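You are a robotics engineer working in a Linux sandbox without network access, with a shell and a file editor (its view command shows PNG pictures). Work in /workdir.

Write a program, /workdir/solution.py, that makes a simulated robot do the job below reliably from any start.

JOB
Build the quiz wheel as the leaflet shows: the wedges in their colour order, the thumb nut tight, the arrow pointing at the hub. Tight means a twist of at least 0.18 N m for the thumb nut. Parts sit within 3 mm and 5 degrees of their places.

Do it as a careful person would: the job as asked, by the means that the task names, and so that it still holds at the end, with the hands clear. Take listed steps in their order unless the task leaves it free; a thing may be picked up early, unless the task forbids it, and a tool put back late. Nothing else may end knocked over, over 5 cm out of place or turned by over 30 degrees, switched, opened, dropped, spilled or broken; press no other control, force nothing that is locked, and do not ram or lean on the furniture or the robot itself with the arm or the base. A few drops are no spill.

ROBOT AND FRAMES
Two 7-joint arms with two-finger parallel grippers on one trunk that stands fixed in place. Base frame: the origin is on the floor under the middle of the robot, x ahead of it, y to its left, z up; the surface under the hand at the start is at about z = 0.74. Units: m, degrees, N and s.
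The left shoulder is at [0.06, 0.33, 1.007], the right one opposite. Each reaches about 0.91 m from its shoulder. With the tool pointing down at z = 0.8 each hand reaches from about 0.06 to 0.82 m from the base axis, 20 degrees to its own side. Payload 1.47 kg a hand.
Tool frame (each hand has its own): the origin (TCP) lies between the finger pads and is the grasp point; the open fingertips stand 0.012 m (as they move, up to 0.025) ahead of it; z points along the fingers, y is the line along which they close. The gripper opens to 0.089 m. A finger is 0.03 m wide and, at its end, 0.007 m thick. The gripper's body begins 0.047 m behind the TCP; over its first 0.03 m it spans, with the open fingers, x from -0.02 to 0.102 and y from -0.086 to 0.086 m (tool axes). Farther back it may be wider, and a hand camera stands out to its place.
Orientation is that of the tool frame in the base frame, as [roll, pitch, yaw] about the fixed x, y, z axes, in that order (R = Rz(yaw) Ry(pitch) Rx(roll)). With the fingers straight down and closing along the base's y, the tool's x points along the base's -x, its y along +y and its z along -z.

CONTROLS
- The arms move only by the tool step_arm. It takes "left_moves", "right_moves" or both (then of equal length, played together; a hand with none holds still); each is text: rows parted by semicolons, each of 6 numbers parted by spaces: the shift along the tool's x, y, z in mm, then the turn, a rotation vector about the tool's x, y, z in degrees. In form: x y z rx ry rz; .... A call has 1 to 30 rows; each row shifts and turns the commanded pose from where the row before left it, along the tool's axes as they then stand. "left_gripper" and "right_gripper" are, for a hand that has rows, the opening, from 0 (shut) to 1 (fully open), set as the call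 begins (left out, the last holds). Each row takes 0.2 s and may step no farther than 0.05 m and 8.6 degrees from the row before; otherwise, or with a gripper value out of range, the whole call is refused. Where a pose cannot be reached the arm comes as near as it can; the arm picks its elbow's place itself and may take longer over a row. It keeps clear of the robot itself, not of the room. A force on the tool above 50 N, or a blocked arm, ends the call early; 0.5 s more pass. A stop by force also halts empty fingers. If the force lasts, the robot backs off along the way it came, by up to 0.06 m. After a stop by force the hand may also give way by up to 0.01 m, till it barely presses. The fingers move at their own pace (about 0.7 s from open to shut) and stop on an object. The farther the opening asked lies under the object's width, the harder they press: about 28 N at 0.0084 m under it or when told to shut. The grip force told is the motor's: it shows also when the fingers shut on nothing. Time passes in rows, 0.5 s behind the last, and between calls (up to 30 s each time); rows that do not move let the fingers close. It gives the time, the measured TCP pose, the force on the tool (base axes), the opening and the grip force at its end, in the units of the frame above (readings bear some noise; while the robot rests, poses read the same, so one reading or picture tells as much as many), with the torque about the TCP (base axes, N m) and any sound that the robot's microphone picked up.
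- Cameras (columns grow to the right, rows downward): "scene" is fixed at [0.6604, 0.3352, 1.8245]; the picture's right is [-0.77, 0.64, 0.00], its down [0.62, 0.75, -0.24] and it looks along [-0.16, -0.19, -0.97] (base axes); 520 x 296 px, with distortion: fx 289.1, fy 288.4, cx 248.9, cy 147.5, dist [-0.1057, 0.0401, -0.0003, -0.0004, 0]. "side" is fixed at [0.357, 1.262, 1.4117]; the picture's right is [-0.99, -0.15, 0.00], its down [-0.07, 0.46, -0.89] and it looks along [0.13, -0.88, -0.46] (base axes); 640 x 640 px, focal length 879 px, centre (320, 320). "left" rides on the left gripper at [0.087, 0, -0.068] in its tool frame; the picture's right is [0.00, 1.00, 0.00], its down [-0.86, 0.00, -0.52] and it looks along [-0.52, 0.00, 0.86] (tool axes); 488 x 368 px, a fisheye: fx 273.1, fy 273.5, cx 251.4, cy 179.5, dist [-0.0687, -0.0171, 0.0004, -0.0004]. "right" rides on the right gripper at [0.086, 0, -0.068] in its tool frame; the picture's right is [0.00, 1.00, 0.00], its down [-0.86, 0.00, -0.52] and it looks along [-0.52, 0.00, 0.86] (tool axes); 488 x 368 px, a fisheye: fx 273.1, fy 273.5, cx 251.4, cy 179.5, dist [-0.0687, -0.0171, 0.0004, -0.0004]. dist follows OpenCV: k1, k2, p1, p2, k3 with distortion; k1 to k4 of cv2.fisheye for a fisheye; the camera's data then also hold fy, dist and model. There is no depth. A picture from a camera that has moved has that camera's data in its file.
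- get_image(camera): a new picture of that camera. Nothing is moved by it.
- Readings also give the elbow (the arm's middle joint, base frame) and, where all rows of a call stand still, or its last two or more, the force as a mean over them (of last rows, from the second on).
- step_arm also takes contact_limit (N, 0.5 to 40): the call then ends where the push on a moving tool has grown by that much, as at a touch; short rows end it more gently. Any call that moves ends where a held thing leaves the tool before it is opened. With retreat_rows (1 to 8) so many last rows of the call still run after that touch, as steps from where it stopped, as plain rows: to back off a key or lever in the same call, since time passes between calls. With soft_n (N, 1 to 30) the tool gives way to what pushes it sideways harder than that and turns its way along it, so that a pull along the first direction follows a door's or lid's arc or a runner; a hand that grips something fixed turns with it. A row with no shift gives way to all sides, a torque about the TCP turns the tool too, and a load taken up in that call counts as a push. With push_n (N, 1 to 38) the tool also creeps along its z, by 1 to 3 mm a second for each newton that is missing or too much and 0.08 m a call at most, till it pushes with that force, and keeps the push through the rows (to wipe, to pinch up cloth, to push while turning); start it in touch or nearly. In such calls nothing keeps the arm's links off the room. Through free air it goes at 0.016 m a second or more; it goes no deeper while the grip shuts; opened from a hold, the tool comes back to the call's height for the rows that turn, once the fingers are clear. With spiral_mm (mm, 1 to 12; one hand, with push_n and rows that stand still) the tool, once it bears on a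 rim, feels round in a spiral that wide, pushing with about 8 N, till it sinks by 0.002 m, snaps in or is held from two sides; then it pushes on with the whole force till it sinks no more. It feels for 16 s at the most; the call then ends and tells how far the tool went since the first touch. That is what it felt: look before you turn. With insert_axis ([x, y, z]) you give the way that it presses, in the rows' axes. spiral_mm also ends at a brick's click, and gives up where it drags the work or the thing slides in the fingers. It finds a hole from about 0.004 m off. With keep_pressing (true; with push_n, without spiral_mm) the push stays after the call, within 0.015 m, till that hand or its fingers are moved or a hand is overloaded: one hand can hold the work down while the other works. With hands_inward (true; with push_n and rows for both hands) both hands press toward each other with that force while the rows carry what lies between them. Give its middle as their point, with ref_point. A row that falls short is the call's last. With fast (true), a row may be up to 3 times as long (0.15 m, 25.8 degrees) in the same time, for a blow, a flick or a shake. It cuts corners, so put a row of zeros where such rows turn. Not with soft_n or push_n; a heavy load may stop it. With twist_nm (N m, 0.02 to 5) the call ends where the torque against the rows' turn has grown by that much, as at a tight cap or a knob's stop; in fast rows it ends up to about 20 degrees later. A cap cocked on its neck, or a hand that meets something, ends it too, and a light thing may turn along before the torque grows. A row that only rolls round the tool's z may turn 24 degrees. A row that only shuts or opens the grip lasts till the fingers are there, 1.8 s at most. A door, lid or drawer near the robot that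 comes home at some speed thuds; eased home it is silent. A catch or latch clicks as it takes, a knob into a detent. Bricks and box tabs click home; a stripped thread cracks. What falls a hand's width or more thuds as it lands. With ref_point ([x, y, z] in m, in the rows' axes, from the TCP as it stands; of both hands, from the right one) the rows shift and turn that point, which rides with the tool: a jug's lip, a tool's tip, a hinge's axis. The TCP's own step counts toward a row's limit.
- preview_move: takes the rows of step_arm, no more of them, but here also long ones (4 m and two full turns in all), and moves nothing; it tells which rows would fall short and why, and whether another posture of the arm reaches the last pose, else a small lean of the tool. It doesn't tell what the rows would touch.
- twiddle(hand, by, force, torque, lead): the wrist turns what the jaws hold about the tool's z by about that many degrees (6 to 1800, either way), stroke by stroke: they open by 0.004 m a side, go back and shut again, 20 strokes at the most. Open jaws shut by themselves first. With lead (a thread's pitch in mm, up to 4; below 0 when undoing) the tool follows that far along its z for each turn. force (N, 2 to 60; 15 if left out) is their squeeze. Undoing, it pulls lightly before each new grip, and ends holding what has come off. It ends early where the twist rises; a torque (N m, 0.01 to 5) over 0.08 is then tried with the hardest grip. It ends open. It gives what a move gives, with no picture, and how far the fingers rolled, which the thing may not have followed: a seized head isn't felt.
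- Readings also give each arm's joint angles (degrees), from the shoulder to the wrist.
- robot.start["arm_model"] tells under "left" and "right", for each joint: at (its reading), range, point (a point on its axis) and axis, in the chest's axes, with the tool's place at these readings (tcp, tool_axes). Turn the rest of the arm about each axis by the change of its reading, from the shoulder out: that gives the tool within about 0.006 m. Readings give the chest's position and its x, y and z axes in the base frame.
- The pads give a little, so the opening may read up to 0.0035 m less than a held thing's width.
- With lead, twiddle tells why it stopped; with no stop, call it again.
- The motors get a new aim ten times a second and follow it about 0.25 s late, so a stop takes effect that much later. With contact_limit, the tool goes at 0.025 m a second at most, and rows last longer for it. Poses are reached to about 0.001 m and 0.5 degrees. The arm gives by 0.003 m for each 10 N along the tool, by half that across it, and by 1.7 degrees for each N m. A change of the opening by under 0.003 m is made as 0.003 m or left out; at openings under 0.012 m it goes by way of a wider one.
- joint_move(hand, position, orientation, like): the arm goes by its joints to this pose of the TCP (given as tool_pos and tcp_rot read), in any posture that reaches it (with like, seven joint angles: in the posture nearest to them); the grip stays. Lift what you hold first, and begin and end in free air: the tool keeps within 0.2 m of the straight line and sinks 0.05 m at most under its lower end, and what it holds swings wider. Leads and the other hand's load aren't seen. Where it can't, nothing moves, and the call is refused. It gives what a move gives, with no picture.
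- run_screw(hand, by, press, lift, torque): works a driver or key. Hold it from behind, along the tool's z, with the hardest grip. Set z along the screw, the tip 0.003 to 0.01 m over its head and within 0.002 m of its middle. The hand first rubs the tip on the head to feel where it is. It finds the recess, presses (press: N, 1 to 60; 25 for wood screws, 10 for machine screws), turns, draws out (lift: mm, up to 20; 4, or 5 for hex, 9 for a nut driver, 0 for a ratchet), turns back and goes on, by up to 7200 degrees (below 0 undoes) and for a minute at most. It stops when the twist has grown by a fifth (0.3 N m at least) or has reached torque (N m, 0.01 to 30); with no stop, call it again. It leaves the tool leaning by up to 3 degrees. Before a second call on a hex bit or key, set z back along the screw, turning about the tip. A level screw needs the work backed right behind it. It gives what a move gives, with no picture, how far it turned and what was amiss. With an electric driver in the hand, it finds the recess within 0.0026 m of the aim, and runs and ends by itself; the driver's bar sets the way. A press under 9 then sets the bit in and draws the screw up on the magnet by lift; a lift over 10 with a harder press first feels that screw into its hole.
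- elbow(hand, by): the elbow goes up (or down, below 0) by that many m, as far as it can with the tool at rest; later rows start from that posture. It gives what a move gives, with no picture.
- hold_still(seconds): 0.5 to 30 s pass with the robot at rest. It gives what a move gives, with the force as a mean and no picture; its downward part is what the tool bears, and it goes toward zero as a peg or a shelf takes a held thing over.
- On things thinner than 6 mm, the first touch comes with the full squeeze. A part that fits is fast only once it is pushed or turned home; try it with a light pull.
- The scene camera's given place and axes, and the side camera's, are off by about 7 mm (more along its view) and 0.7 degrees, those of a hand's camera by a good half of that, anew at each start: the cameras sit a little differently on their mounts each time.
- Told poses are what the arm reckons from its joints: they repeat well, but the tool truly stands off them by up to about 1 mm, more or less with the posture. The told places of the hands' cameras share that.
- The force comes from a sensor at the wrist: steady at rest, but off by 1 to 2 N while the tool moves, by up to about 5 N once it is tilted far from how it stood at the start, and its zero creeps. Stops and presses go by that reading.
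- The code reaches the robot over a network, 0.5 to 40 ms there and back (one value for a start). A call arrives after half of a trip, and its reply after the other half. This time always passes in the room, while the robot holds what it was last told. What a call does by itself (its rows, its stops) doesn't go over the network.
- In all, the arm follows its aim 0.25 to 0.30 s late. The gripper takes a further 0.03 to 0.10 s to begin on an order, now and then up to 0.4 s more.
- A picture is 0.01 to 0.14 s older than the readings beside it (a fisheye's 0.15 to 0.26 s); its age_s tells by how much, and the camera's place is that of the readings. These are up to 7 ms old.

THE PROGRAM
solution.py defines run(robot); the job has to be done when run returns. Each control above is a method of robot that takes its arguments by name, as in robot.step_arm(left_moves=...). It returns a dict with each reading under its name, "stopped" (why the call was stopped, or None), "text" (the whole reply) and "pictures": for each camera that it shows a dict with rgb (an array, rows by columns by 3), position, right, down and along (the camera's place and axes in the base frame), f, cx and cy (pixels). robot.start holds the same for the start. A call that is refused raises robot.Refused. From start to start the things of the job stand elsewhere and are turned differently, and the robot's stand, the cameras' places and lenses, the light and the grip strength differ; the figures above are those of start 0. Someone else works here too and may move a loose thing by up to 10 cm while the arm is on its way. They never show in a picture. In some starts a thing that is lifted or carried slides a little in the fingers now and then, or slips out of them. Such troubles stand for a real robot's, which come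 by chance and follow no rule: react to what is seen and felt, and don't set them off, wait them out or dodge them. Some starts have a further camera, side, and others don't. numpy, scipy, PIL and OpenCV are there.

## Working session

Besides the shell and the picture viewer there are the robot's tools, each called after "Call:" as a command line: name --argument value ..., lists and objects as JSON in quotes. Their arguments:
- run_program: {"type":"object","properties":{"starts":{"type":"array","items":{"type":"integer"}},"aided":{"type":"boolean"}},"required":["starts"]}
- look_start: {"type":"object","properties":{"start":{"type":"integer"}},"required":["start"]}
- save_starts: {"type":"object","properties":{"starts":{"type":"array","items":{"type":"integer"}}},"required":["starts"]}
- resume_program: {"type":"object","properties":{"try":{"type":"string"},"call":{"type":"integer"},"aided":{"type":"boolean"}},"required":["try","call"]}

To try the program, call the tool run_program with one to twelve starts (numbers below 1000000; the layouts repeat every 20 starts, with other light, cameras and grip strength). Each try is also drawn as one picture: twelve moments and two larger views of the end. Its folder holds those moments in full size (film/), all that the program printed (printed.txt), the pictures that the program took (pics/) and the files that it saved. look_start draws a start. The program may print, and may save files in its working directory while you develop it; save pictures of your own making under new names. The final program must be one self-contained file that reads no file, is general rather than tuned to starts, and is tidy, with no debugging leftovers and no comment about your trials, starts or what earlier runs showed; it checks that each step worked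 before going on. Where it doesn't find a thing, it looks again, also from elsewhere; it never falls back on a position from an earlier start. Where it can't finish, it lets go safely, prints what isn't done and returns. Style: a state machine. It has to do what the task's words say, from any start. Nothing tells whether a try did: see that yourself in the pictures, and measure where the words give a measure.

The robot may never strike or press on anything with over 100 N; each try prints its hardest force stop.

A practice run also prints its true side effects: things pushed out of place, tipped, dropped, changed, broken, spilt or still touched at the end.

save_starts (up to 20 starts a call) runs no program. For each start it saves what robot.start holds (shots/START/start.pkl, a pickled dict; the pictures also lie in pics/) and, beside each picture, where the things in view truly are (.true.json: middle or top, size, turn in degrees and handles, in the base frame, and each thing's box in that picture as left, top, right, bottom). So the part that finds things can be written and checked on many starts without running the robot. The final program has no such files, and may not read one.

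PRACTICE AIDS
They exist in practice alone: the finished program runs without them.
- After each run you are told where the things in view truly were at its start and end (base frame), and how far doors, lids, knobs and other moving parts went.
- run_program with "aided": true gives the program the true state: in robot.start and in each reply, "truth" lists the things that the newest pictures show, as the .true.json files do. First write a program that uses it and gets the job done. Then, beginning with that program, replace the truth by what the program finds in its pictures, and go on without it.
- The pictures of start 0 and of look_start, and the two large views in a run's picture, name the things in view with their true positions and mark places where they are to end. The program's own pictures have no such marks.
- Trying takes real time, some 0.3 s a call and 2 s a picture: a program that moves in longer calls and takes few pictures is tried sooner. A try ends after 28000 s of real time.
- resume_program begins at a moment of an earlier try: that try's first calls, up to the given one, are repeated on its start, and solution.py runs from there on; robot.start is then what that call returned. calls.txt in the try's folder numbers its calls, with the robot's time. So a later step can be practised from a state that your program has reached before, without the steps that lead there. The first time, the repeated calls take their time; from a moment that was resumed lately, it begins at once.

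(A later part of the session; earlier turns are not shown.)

```bash
cd /workdir && ls && wc -l src/*.py && cat build.sh mkres.py dev_hook.py dev_run.py dev_x.py
```

```text
__pycache__
build.sh
data.py
dev_collect.py
dev_hook.py
dev_resume.py
dev_run.py
dev_x.py
e.py
e1.py
ed.py
final_036.py
i_pattern.bak
kin.py
lib.py
mkres.py
o9.txt
off.py
pics
runs
shots
sm.py
snap.py
solution.py
src
src_017
src_018
src_019
src_024
src_027
src_035
src_036
start0
t1.py
t10.py
t11.py
t12.py
t13.py
t14.py
t15.py
t16.py
t17.py
t18.py
t19.py
t2.py
t20.py
t21.py
t22.py
t23.py
t24.py
t25.py
t26.py
t27.py
t28.py
t29.py
t3.py
t30.py
t31.py
t32.py
t33.py
t34.py
t35.py
t36.py
t37.py
t38.py
t39.py
t4.py
t40.py
t41.py
t42.py
t43.py
t44.py
t45.py
t46.py
t47.py
t48.py
t5.py
t50.py
t51.py
t52.py
t53.py
t54.py
t55.py
t6.py
t60.py
t61.py
t62.py
t63.py
t64.py
t7.py
t8.py
t9.py
tr.sh
v
vf.py
world.pkl
  160 src/a_geom.py
  209 src/b_arm.py
   95 src/c_view.py
  229 src/d_fit.py
   70 src/e_parts.py
  225 src/f_find.py
  145 src/g_plan.py
  121 src/h_bench.py
  484 src/i_skills.py
  251 src/j_job.py
 1989 total
#!/bin/sh
# build.sh [extra dev files]
cat src/[a-z]_*.py "$@" > solution.py && python3 -m py_compile solution.py && wc -l solution.py
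# mkres.py RUN CALL [extra dev file] : build solution.py that resumes there
import sys,pickle,os
s=pickle.load(open(f'runs/{sys.argv[1]}/snap.pkl','rb'))[int(sys.argv[2])]
open('dev_resume.py','w').write(f'''

_S={s!r}
def run(robot):
    try:
        j=_restore(robot,_S)
        globals().get('_experiment',lambda j:j.work(State[_S['state']]))(j)
    except Exception as e:
        _say(_tb.format_exc()); print(repr(e))
    finally:
        _dump()
''')
os.system('./build.sh dev_hook.py dev_resume.py '+' '.join(sys.argv[3:])+' && python3 -c "import solution"')
print(s['state'])


import pickle as _pk, time as _time, traceback as _tb
np.set_printoptions(precision=2,suppress=True,linewidth=200)
_VERB=0; _LOG=[]; _TAG=['']; _TXT=[]; _N=[0]
def _say(*a): _TXT.append(' '.join(str(x) for x in a))
def _mm(p): return np.round(np.array(p)*1000,1)
def _ps(p): return '%s yaw %.1f tilt %.1f'%(_mm(p.p),p.yaw,p.tilt) if p is not None else None
def _dev_look(self):
    self.rig.call("hold_still", seconds=0.5)
    r=self.rig.robot.get_image(camera=self.hand); _N[0]+=1
    _LOG.append((_TAG[0],self.hand,r,{k:v for k,v in self.rig.reading.items() if k not in('text','truth')},self.camera.error.copy(),self.camera.gain.copy()))
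    v=View(r["pictures"][self.hand], self.camera, self.tool, self.width); v.index=len(_LOG)-1
    _say('   look #%d'%v.index,self.hand)
    return v
Arm.look=_dev_look
_call=Rig.call
def _dev_call(self,control,**a):
    s=_call(self,control,**a); _N[0]+=1; r=self.reading
    special=s or control not in('step_arm','hold_still') or any(k in a for k in('push_n','twist_nm')) or a.get('contact_limit',6)!=6
    if special:
        h=a.get('hand') or ('left' if 'left_moves' in a else 'right')
        _say('   call',_N[0],control,h,{k:v for k,v in a.items() if not k.endswith('moves') and k not in('insert_axis','like','position','orientation','hand')},'->',s.replace('the force on the tool changed by as much as was asked','touch').split('; the commanded')[0].replace('stopped in ','').replace(' hand)',')'),_mm(r[h+'_tool_pos']),'F',r[h+'_force'],'T',r[h+'_ft_torque'],'w',r[h+'_grip_width'],'t',r['time_s'])
        extra=[l for l in r['text'].split('\n') if l and not l.startswith(('left_','right_','left joints','right joints','chest','time_s','truth','stopped'))]
        if extra and (control=='twiddle' or 'push_n' in a or s): _say('      text:',' / '.join(extra)[:400])
    return s
Rig.call=_dev_call
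_fit=fit_shape
_SH0={id(BASE):'base',id(COLLAR):'collar',id(DISC):'disc',id(NUT):'nut',id(DISH):'dish',id(ARROW):'arrow',**{id(v):k for k,v in WEDGES.items()}}
_FITS=[]
_SH={id(s.prisms):_SH0[id(s)] for s in (BASE,COLLAR,DISC,NUT,DISH,ARROW,*WEDGES.values())}
def _nm(s): return _SH.get(id(s.prisms)) if isinstance(s,Shape) else 'group%d'%len(s.members)
def fit_shape(shape,guess,views,*a,**k):
    f=_fit(shape,guess,views,*a,**k)
    import sys as _s
    who=_s._getframe(1).f_code.co_name
    if not who.startswith(('find_','<','track')):
        d=guess.inverse()@f.pose
        if who=='fit_built': who=_s._getframe(2).f_code.co_name
        if who not in('follow_wheel','review') or f.support<0.75: _say('   fit',who,_nm(shape),'sup %.2f n%d'%(f.support,f.count),'moved',_mm(f.pose.p-guess.p),np.degrees(spin_of(f.pose.R@guess.R.T)).round(1))
        for m,p in shape.members: _FITS.append((who,_SH.get(id(m.prisms)),[v.index for v in views],(guess@p).p,(guess@p).R,(f.pose@p).p,(f.pose@p).R,m.edges))
    return f
_track=track
def track(shape,guesses,view,*a,**k):
    import sys as _s
    f=_track(shape,guesses,view,*a,**k); who=_s._getframe(1).f_code.co_name; guess=guesses[0]
    if who!='follow_wheel' or f.support<0.75: _say('   fit',who,_nm(shape) if who!='measure_held' else _SH[id(shape.members[0][0].prisms)],'sup %.2f n%d'%(f.support,f.count),'moved',_mm(f.pose.p-guess.p),np.degrees(spin_of(f.pose.R@guess.R.T)).round(1))
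    for m,p in shape.members: _FITS.append((who,_SH.get(id(m.prisms)),[view.index],(guess@p).p,(guess@p).R,(f.pose@p).p,(f.pose@p).R,m.edges))
    return f
_follow=Arm.follow
def _dev_follow(self,poses,*a,**k):
    s=_follow(self,poses,*a,**k)
    if s==FELL_SHORT:
        r=self.rig.reading; _say('   SHORT call',_N[0],self.hand,len(poses),'from',_ps(poses[0]),'goal',_ps(poses[-1]),'at',_ps(self.tool),'joints',r[self.hand+'_joint angles'],'F',r[self.hand+'_force'],' / '.join(l for l in r['text'].split('\n') if l and not l.startswith(('left_','right_','left joints','right joints','chest','time_s','truth','stopped')))[:300])
    return s
Arm.follow=_dev_follow
_cal=calibrate
def calibrate(camera,*a):
    r=_cal(camera,*a); _say('   calibrate sup %.2f'%r[1],_mm(camera.error)); return r
def _wrap(cls,name,show=None):
    f=getattr(cls,name)
    def g(self,*a,**k):
        t=_time.process_time(); _TAG[0]=name
        try: r=f(self,*a,**k)
        except Setback as e: _say(' ',name,'SETBACK',e); raise
        if name!='follow_wheel' or self.bench.wheel: _say(' ',name,'call',_N[0],'cpu %.1f'%(_time.process_time()-t),show(self,r,*a) if show else '')
        return r
    setattr(cls,name,g)
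_wrap(Observer,'learn_base',lambda s,r,a:(a.hand,_ps(s.bench.bases[a])))
_wrap(Observer,'overlook',lambda s,r,spot,parts,*a:(_mm(spot).round(),_ps(s.bench.board),{p.name:[_mm(x.p).round() for x in s.bench.loose[p]] for p in parts}))
_wrap(Observer,'look_closely',lambda s,r,p,*a:(p.name,r and _ps(r[1])))
_wrap(Worker,'plan_grip',lambda s,g,a,p,pose,q:(g.kind,'cost %.1f lean %.0f roll %.0f open %.0f'%(g.cost,180-(pose@g.tool).tilt,a.roll(pose@g.tool),g.opening*1000)))
_wrap(Worker,'take',lambda s,r,a,p,pose,g,*x:(p.name,a.width,_mm(s.held[a].pose.p-g.in_hand.p)))
def _hp(s,r,a,v):
    h=s.held[a]; n=h.grip.in_hand; _FITS.append(('held',_SH[id(h.part.shape.prisms)],[v.index],(a.tool@n).p,(a.tool@n).R,(a.tool@h.pose).p,(a.tool@h.pose).R,'all'))
    return _mm(h.pose.p-n.p),np.degrees(spin_of(h.pose.R@n.R.T)).round(1),a.width
_wrap(Worker,'measure_held',_hp)
_wrap(Observer,'follow_wheel',lambda s,r,*a:{k:'%.1f/%.1f'%(wrap(heading(p(0.02*X))-45*(k+1)),wrap(p.yaw-heading(p.p))) for k,p in sorted(s.bench.wheel.items())})
_wrap(Observer,'feel_top',lambda s,r,*a:_mm(r))
_lg=Worker.let_go
def _let_go(self,arm,*a):
    _say('  let_go',self.held[arm].part.name,_ps(self.held_place(arm)),'F',arm.read('force'),'call',_N[0]); _lg(self,arm,*a)
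Worker.let_go=_let_go
_SNAP={}
def _pp(p): return None if p is None else (p.p.tolist(),p.R.tolist())
def _snap(j,state):
    b=j.bench
    _SNAP[_N[0]]=dict(fallen={k.name:v.tolist() for k,v in b.fallen.items()},state=state,table=float(b.table),middle=None if b.middle is None else b.middle.tolist(),board=_pp(b.board),bases={a.hand:_pp(p) for a,p in b.bases.items()},loose={k.name:[_pp(p) for p in v] for k,v in b.loose.items()},built=[(k.name,_pp(p)) for k,p in b.built.items()]+[(k,_pp(p)) for k,p in b.wheel.items()],
      arms={a.hand:(a.camera.error.tolist(),a.camera.gain.tolist(),_pp(a.aim),h and (h.part.name,h.part.grips.index(h.grip),_pp(h.pose),_pp(h.origin))) for a,h in j.held.items()},start={k:v for k,v in _START[0].items() if k in('arm_model','chest position','chest axes')},n=_N[0])
_START=[None]
def _restore(robot,s):
    for k,v in s['start'].items(): robot.start[k]=v
    _START[0]=robot.start; j=Job(robot); b=j.bench; P=lambda q:q and Pose(*q); _N[0]=s['n']
    b.fallen={j.parts[k]:np.array(v) for k,v in s.get('fallen',{}).items()}
    b.table=s['table']; b.middle=np.array(s['middle']); b.board=P(s['board']); b.bases={getattr(j,h):P(p) for h,p in s['bases'].items()}
    b.loose={j.parts[k]:[P(p) for p in v] for k,v in s['loose'].items()}; b.built={j.parts[k]:P(p) for k,p in s['built'] if k in('collar','dish','disc','nut','arrow')}; b.wheel={(k if isinstance(k,int) else i-2):P(p) for i,(k,p) in enumerate(s['built']) if k not in('collar','dish','disc','nut','arrow')}
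    for h,(e,g,aim,held) in s['arms'].items():
        a=getattr(j,h); a.camera.error=np.array(e); a.camera.gain=np.array(g); a.aim=P(aim); a.samples=3
        if held:
            p=j.parts[held[0]]; j.held[a]=Held(p,p.grips[held[1]],P(held[3])); j.held[a].pose=P(held[2])
    return j
def _state(name):
    f=getattr(Job,name.lower())
    def g(self):
        _snap(self,name); _say('STATE',name,'call',_N[0],'t',self.rig.reading['time_s'])
        try: return f(self)
        except Setback as e: _say('SETBACK',name,e); raise
    setattr(Job,name.lower(),g)
for _s in State:
    if _s is not State.DONE: _state(_s.name)
def _dump():
    _pk.dump(_LOG,open('log.pkl','wb')); _pk.dump(_FITS,open('fits.pkl','wb')); _pk.dump(_SNAP,open('snap.pkl','wb')); open('trace.txt','w').write('\n'.join(_TXT)+'\n')


def run(robot):
    _START[0]=robot.start
    try:
        Job(robot).work()
    except Exception as e:
        _say(_tb.format_exc()); print(repr(e))
    finally:
        _dump()
TRIES=3
```

```bash
cd /workdir && cat src/a_geom.py src/b_arm.py src/c_view.py
```

```text
"""Builds the quiz wheel: collar, dish, eight wedges, hub disc, thumb nut and arrow.

The parts are found by fitting their known shapes to pictures of the hand cameras, and are
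joined by touch. A state machine (Job) runs the leaflet's steps, checks each one and tries
it again after a setback. Units are metres, degrees and newtons.
"""
import enum
import functools
import itertools

import cv2
import numpy as np
from scipy import ndimage
from scipy.spatial import cKDTree
from scipy.spatial.transform import Rotation

X, Y, Z = np.eye(3)


# ---------------------------------------------------------------- geometry

def unit(v):
    return v / np.maximum(np.linalg.norm(v, axis=-1, keepdims=True), 1e-12)


def spin(vector):
    """Rotation matrix of a rotation vector in radians."""
    return cv2.Rodrigues(np.asarray(vector, float))[0]


def turn(axis, degrees):
    return spin(np.asarray(axis) * np.radians(degrees))


def spin_of(matrix):
    return Rotation.from_matrix(matrix).as_rotvec()


def align(a, b):
    """The least rotation that takes direction a to direction b."""
    normal = np.cross(a, b)
    if np.linalg.norm(normal) < 1e-9 and a @ b < 0:
        return turn(unit(np.cross(a, [0.36, 0.48, 0.8])), 180)
    return spin(unit(normal) * np.arctan2(np.linalg.norm(normal), a @ b))


def angle_between(a, b):
    return np.degrees(np.arctan2(np.linalg.norm(np.cross(a, b)), a @ b))


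def heading(v):
    return np.degrees(np.arctan2(v[1], v[0]))


def along(degrees):
    return turn(Z, degrees)[:, 0]


def wrap(degrees, period=360):
    return (degrees + period / 2) % period - period / 2


def flat_distance(a, b):
    return np.linalg.norm((np.asarray(a) - np.asarray(b))[..., :2], axis=-1)


class Pose:
    """A rigid placement: position p, and axes as the columns of R."""

    def __init__(self, p=(0, 0, 0), R=np.eye(3)):
        self.p = np.array(p, float)
        self.R = np.array(R, float)

    def __matmul__(self, other):
        return Pose(self.p + self.R @ other.p, self.R @ other.R)

    def __call__(self, points):
        return np.asarray(points) @ self.R.T + self.p

    def inverse(self):
        return Pose(-self.R.T @ self.p, self.R.T)

    def shifted(self, by):
        return Pose(self.p + by, self.R)

    def nudged(self, step):
        """Shifted by step[:3] and turned about its origin by step[3:], in the outer axes."""
        return Pose(self.p + step[:3], spin(step[3:6]) @ self.R)

    def levelled(self):
        return Pose(self.p, turn(Z, self.yaw))

    def toward(self, other, share):
        return Pose(self.p + share * (other.p - self.p),
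                    self.R @ spin(share * spin_of(self.R.T @ other.R)))

    def gap(self, other):
        """Distance in metres and angle in degrees to another pose."""
        return (np.linalg.norm(self.p - other.p),
                np.degrees(np.linalg.norm(spin_of(self.R.T @ other.R))))

    @property
    def yaw(self):
        return heading(self.R[:, 0])

    @property
    def tilt(self):
        return angle_between(self.R[:, 2], Z)


def circle(radius, count=48):
    angles = np.arange(count) * 2 * np.pi / count
    return radius * np.c_[np.cos(angles), np.sin(angles)]


def rectangle(x0, x1, y0, y1):
    return np.array([[x0, y0], [x1, y0], [x1, y1], [x0, y1]])


class Prism:
    """A convex outline (anticlockwise) drawn out along z, with sample points on its edges."""

    def __init__(self, outline, z0, z1, step=0.002, hole=False):
        outline = np.asarray(outline, float)
        n = len(outline)
        sides = np.roll(outline, -1, 0) - outline
        outward = unit(np.c_[sides[:, 1], -sides[:, 0], np.zeros(n)])
        self.hole, self.height = hole, z1 - z0
        self.normals = np.vstack([outward, Z, -Z])
        self.offsets = np.r_[(outward[:, :2] * outline).sum(1), z1, -z0]
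        self.corners = np.vstack([np.c_[outline, np.full(n, z)] for z in (z0, z1)])
        rows = []
        for i in range(n):
            j = (i + 1) % n
            low, high = self.corners[i], self.corners[n + i]
            for a, b, faces in ((high, self.corners[n + j], (i, n)),
                                (low, self.corners[j], (i, n + 1)),
                                (low, high, (i, (i - 1) % n))):
                count = max(1, round(np.linalg.norm(b - a) / step))
                rows += [np.r_[a + (b - a) * (k + 0.5) / count, unit(b - a), faces]
                         for k in range(count)]
        rows = np.array(rows)
        self.points, self.tangents = rows[:, :3], rows[:, 3:6]
        self.faces = rows[:, 6:].astype(int)
        self.bulge = unit(self.normals[self.faces].sum(1))
        self.on_top = self.faces[:, 1] == n
        self.upright = self.faces[:, 1] < n

    def entry(self, eye, points):
        """Where the rays from eye (0) through the points (1) enter; inf where they miss."""
        rate = (points - eye) @ self.normals.T
        rate[np.abs(rate) < 1e-12] = 1e-12
        t = (self.offsets - self.normals @ eye) / rate
        enter = np.where(rate < 0, t, 0).max(1)
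        leave = np.where(rate > 0, t, np.inf).min(1)
        return np.where(enter < leave, enter, np.inf)

    def depth(self, points):
        """How far inside the points are; negative outside."""
        return (self.offsets - points @ self.normals.T).min(-1)


# ---------------------------------------------------------------- the arms

class Setback(Exception):
    """A step did not work out; the state machine may try it again."""


FULL_OPENING = 0.089
STILL = "0 0 0 0 0 0"
FELL_SHORT = "the arm fell short"
DOWN = np.diag([1.0, -1.0, -1.0])
CAMERA_PLACE = np.array([0.087, 0.0, -0.068])
LINE_OF_SIGHT = turn(Y, -24) @ Z        # clear of the fingers, near the picture's middle


def hand_axes(yaw, lean=0.0):
    """Fingers down with the camera toward yaw; lean swings the fingertips that way too."""
    return turn(Z, yaw) @ DOWN @ turn(Y, lean)


class Rig:
    """The robot and its newest readings."""

    def __init__(self, robot):
        self.robot, self.reading = robot, robot.start

    def call(self, control, **arguments):
        try:
            self.reading = getattr(self.robot, control)(**arguments)
        except self.robot.Refused as refusal:
            raise Setback(f"{control} was refused: {refusal}") from refusal
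        return self.reading.get("stopped") or ""


class Arm:
    """One arm: its kinematics, its moves and its camera."""

    def __init__(self, rig, hand):
        self.rig, self.hand, self.camera = rig, hand, Camera()
        start = rig.robot.start
        model = start["arm_model"][hand]
        chest = Pose(start["chest position"], np.array(start["chest axes"]).T)
        self.zero, self.limits = np.array(model["at"]), np.array(model["range"])
        self.pivots = chest(model["point"])
        self.axes = unit(np.array(model["axis"]) @ chest.R.T)
        self.zero_tool = chest @ Pose(model["tcp"], np.array(model["tool_axes"]).T)
        self.shoulder = self.pivots[0]
        self.side = np.sign(self.shoulder[1])
        self.resync()

    def read(self, name):
        return np.array(self.rig.reading[f"{self.hand}_{name}"], float)

    @property
    def tool(self):
        axes = Rotation.from_euler("xyz", self.read("tcp_rot"), degrees=True).as_matrix()
        return Pose(self.read("tool_pos"), axes)

    @property
    def width(self):
        return float(self.read("grip_width"))

    @property
    def swivel(self):
        """How far the elbow has swung aside, in degrees."""
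        return abs(self.read("joint angles")[2])

    def bearing(self, point):
        return heading(np.asarray(point) - self.shoulder)

    def forward(self, joints):
        link, pivots, axes = Pose(), [], []
        for pivot, axis, change in zip(self.pivots, self.axes, joints - self.zero):
            pivots.append(link(pivot))
            axes.append(link.R @ axis)
            rotation = turn(axis, change)
            link = link @ Pose(pivot - rotation @ pivot, rotation)
        return link @ self.zero_tool, np.array(pivots), np.array(axes)

    def posture(self, goal):
        """Elbow-up joint angles for a tool pose, or None if it is out of easy reach."""
        first = -self.side * self.bearing(goal.p)
        joints = np.array([first, 10, 5, 110, 0, 60, self.side * self.roll(goal)], float)
        low, high = self.limits.T.copy()
        low[3], low[6], high[6] = 32, -400, 400
        for count in range(60):
            tool, pivots, axes = self.forward(joints)
            error = np.r_[goal.p - tool.p, 0.3 * spin_of(goal.R @ tool.R.T)]
            if np.linalg.norm(error) < 5e-4 and count > 5:
                joints[6] = wrap(joints[6])
                easy = abs(joints[2]) < 75 and joints[5] > 15 and abs(joints[6]) < 155
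                return joints if easy else None
            jacobian = np.vstack([np.cross(axes, tool.p - pivots).T, 0.3 * axes.T])
            if joints[3] >= high[3] and count > 5:
                jacobian[:, 3] = 0
            inverse = jacobian.T @ np.linalg.inv(jacobian @ jacobian.T + 1e-4 * np.eye(6))
            step = np.degrees(inverse @ error)
            joints = np.clip(joints + step * min(1, 20 / np.abs(step).max()), low, high)
        return None

    def roll(self, pose):
        """How far the camera is turned from pointing away from the shoulder."""
        upright = align(pose.R[:, 2], -Z) @ pose.R
        return wrap(heading(upright[:, 0]) - self.bearing(pose.p))

    def line(self, start, goal, step):
        """Poses along a straight line, rolling the way round that the last joint allows."""
        leans = [spin_of(align(-Z, pose.R[:, 2])) for pose in (start, goal)]
        yaws = [self.bearing(pose.p) + self.roll(pose) for pose in (start, goal)]
        if start.gap(goal)[1] < 20:
            yaws[1] = yaws[0] + wrap(yaws[1] - yaws[0])
        degrees = abs(yaws[1] - yaws[0]) + np.degrees(np.linalg.norm(leans[1] - leans[0]))
        count = int(max(1, np.ceil(start.gap(goal)[0] / step), np.ceil(degrees / 8)))
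        return [Pose(start.p + s * (goal.p - start.p),
                     spin(leans[0] + s * (leans[1] - leans[0]))
                     @ hand_axes(yaws[0] + s * (yaws[1] - yaws[0])))
                for s in np.arange(1, count + 1) / count]

    def vantage(self, spot, distance, roll=0.0, lean=0.0):
        """A pose from which the camera sees the spot from that distance. The hand tilts in
        toward the shoulder or out as it must, to stay within reach."""
        bearing, inward = self.bearing(spot), 30 * ramp(flat_distance(spot, self.shoulder), 0.40, 0.18)
        for tilt in sorted(range(-40, 41, 5), key=abs):
            axes = turn(along(bearing + 90), inward + tilt) @ hand_axes(bearing + roll, lean)
            pose = Pose(spot - axes @ (CAMERA_PLACE + distance * LINE_OF_SIGHT), axes)
            if self.posture(pose) is not None:
                return pose
        raise Setback(f"the {self.hand} hand cannot look at {np.round(spot, 2)}")

    def resync(self):
        """Take the measured pose for the commanded one."""
        self.aim, self.samples = self.tool, 1

    def step(self, rows, opening=None, **options):
        arguments = {f"{self.hand}_moves": ";".join(rows), **options}
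        if opening is not None:
            arguments[f"{self.hand}_gripper"] = float(np.clip(opening / FULL_OPENING, 0, 1))
        return self.rig.call("step_arm", **arguments)

    def follow(self, poses, opening=None, **options):
        """Go through the poses. Gives the reason if the robot stopped on the way."""
        for first in range(0, len(poses), 28):
            rows = []
            for pose in poses[first:first + 28]:
                move = self.aim.inverse() @ pose
                rows.append(" ".join(f"{value:.4f}" for value in
                                     np.r_[move.p * 1000, np.degrees(spin_of(move.R))]))
                self.aim = pose
            stopped = self.step(rows + [STILL], opening, **options)
            distance, angle = self.aim.gap(self.tool)
            if stopped or distance > 0.004 or angle > 2.5:
                self.resync()
                return stopped or FELL_SHORT
            if distance > 0.0015:
                self.samples = 0
            if np.linalg.norm(self.read("force")) < 4:
                self.samples = min(self.samples + 1, 5)
                self.aim = self.aim.toward(self.tool, 1 / self.samples)
        return ""

    def route(self, goals, step):
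        """Poses along straight lines from goal to goal."""
        poses = [self.aim]
        for goal in goals:
            if goal is goals[-1] or max(poses[-1].gap(goal)) > 1e-5:
                poses += self.line(poses[-1], goal, step)
        return poses[1:]

    def go(self, *goals, opening=None, step=0.035):
        """Move through free air. An arm that only fell short gets a second try."""
        stopped = self.follow(self.route(goals, step), opening)
        if stopped == FELL_SHORT and self.aim.gap(goals[-1])[0] < 0.02:
            stopped = self.follow(self.route(goals[-1:], step))
        if stopped:
            raise Setback(f"{self.hand} hand: {stopped}")

    def settle(self, goal):
        """Go to a nearby pose, and make up for what the arm lands off it."""
        self.go(goal, step=0.01)
        for _ in range(2):
            if flat_distance(self.tool.p, goal.p) > 0.0003:
                self.go(self.aim.shifted((goal.p - self.tool.p) * [1, 1, 0]))

    def feel(self, *goals, force=4, step=0.002):
        """Move slowly till the hand meets something; tells whether it did."""
        return bool(self.follow(self.route(goals, step), contact_limit=force))

    def press_down(self, force, **options):
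        self.step([STILL] * (2 + force // 5), push_n=force, insert_axis=(self.aim.R.T @ -Z).tolist(), **options)
        self.resync()

    def set_opening(self, opening):
        self.step([STILL] * 3, opening)

    def swing_to(self, goal):
        """Go by the joints, high above the table, into the elbow-up posture."""
        orientation = Rotation.from_matrix(goal.R).as_euler("xyz", degrees=True)
        stopped = self.rig.call("joint_move", hand=self.hand, position=goal.p.tolist(),
                                orientation=orientation.tolist(),
                                like=self.posture(goal).tolist())
        self.resync()
        if stopped:
            raise Setback(f"{self.hand} arm: {stopped}")

    def look(self):
        self.rig.call("hold_still", seconds=0.5)
        picture = self.rig.robot.get_image(camera=self.hand)["pictures"][self.hand]
        return View(picture, self.camera, self.tool, self.width)


# ---------------------------------------------------------------- pictures

class Camera:
    """What is learned about a hand camera: the error of its mount and its colour cast."""

    def __init__(self):
        self.error = np.zeros(6)
        self.gain = np.ones(3)


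def finger_tip(width):
    """How far the fingertips stand ahead of the TCP at this opening."""
    return np.sqrt(0.055 ** 2 - (width / 2 - 0.009) ** 2) - 0.030


def finger_blocks(width):
    """The room that fingers and gripper body take up in the hand camera's picture."""
    inner, tip = width / 2, finger_tip(width)
    spans = [(0.0165, inner - 0.0005, inner + 0.009, tip + 0.0015),
             (0.0185, inner - 0.0005, inner + 0.018, tip - 0.019),
             (0.021, max(inner - 0.02, 0.0), inner + 0.04, tip - 0.048)]
    blocks = [Prism(rectangle(-x, x, *sorted((side * y0, side * y1))), -0.1, z, step=1)
              for x, y0, y1, z in spans for side in (-1, 1)]
    return blocks + [Prism(rectangle(-0.04, 0.04, -0.06, 0.06), -0.1, -0.046, step=1)]


class View:
    """One picture of a fisheye hand camera, with the hand's pose and opening. The camera's
    place is reckoned from the hand's, so that what is seen can be reached as it is seen."""

    def __init__(self, picture, camera, tool, width):
        self.camera, self.tool = camera, tool
        self.raw = picture["rgb"].astype(np.float32)
        axes = np.c_[picture["right"], picture["down"], picture["along"]]
        self.told = Pose(tool(CAMERA_PLACE), Rotation.from_matrix(axes).as_matrix())
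        self.focal = np.array([picture["f"], picture.get("fy", picture["f"])])
        self.centre = np.array([picture["cx"], picture["cy"]])
        self.dist = np.r_[np.asarray(picture["dist"], float)[3::-1], 1.0]
        self.fingers = finger_blocks(width)
        self.maps = {}

    @property
    def pose(self):
        return self.told @ Pose().nudged(self.camera.error)

    def project(self, points, pose=None):
        pose = pose or self.pose
        local = (np.asarray(points) - pose.p) @ pose.R
        radius = np.maximum(np.hypot(local[..., 0], local[..., 1]), 1e-9)
        theta = np.minimum(np.arctan2(radius, local[..., 2]), 1.5)
        bent = theta * np.polyval(self.dist, theta ** 2)
        return local[..., :2] * (bent / radius)[..., None] * self.focal + self.centre

    def rays(self, pixels):
        offset = (np.asarray(pixels, float) - self.centre) / self.focal
        table = np.linspace(0, 1.4, 400)
        theta = np.interp(np.linalg.norm(offset, axis=-1),
                          table * np.polyval(self.dist, table ** 2), table)[..., None]
        return np.concatenate([unit(offset) * np.sin(theta), np.cos(theta)], -1) @ self.pose.R.T

    def on_plane(self, pixels, height):
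        rays, eye = self.rays(pixels), self.pose.p
        return eye + rays * (height - eye[2]) / np.minimum(rays[..., 2:], -1e-3)

    def sees(self, points, margin=4):
        """Which points lie in the picture and are not behind the hand itself."""
        pixels = self.project(points)
        size = np.array(self.raw.shape[1::-1])
        good = ((pixels > margin) & (pixels < size - 1 - margin)).all(1)
        good &= np.linalg.norm((pixels - self.centre) / self.focal, axis=1) < 0.86
        to_tool = self.tool.inverse()
        eye, local = to_tool(self.pose.p), to_tool(points)
        for block in self.fingers:
            good &= block.entry(eye, local) > 1
        return good

    def map(self, name):
        """The white-balanced picture ("rgb"), or how much each pixel shows a named colour."""
        if name not in self.maps:
            if name == "rgb":
                self.maps[name] = self.raw * self.camera.gain.astype(np.float32)
            else:
                self.maps[name] = colour_score(self.map("rgb"), name)
        return self.maps[name]

    def sample(self, name, pixels):
        image = self.map(name)
        pixels = np.asarray(pixels, np.float32)
        if pixels.size == 0:
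            return np.zeros(pixels.shape[:-1] + image.shape[2:], np.float32)
        grid = pixels if pixels.ndim == 3 else pixels[None]
        values = cv2.remap(image, grid, None, cv2.INTER_LINEAR, borderMode=cv2.BORDER_REPLICATE)
        return values if pixels.ndim == 3 else values[0]
```

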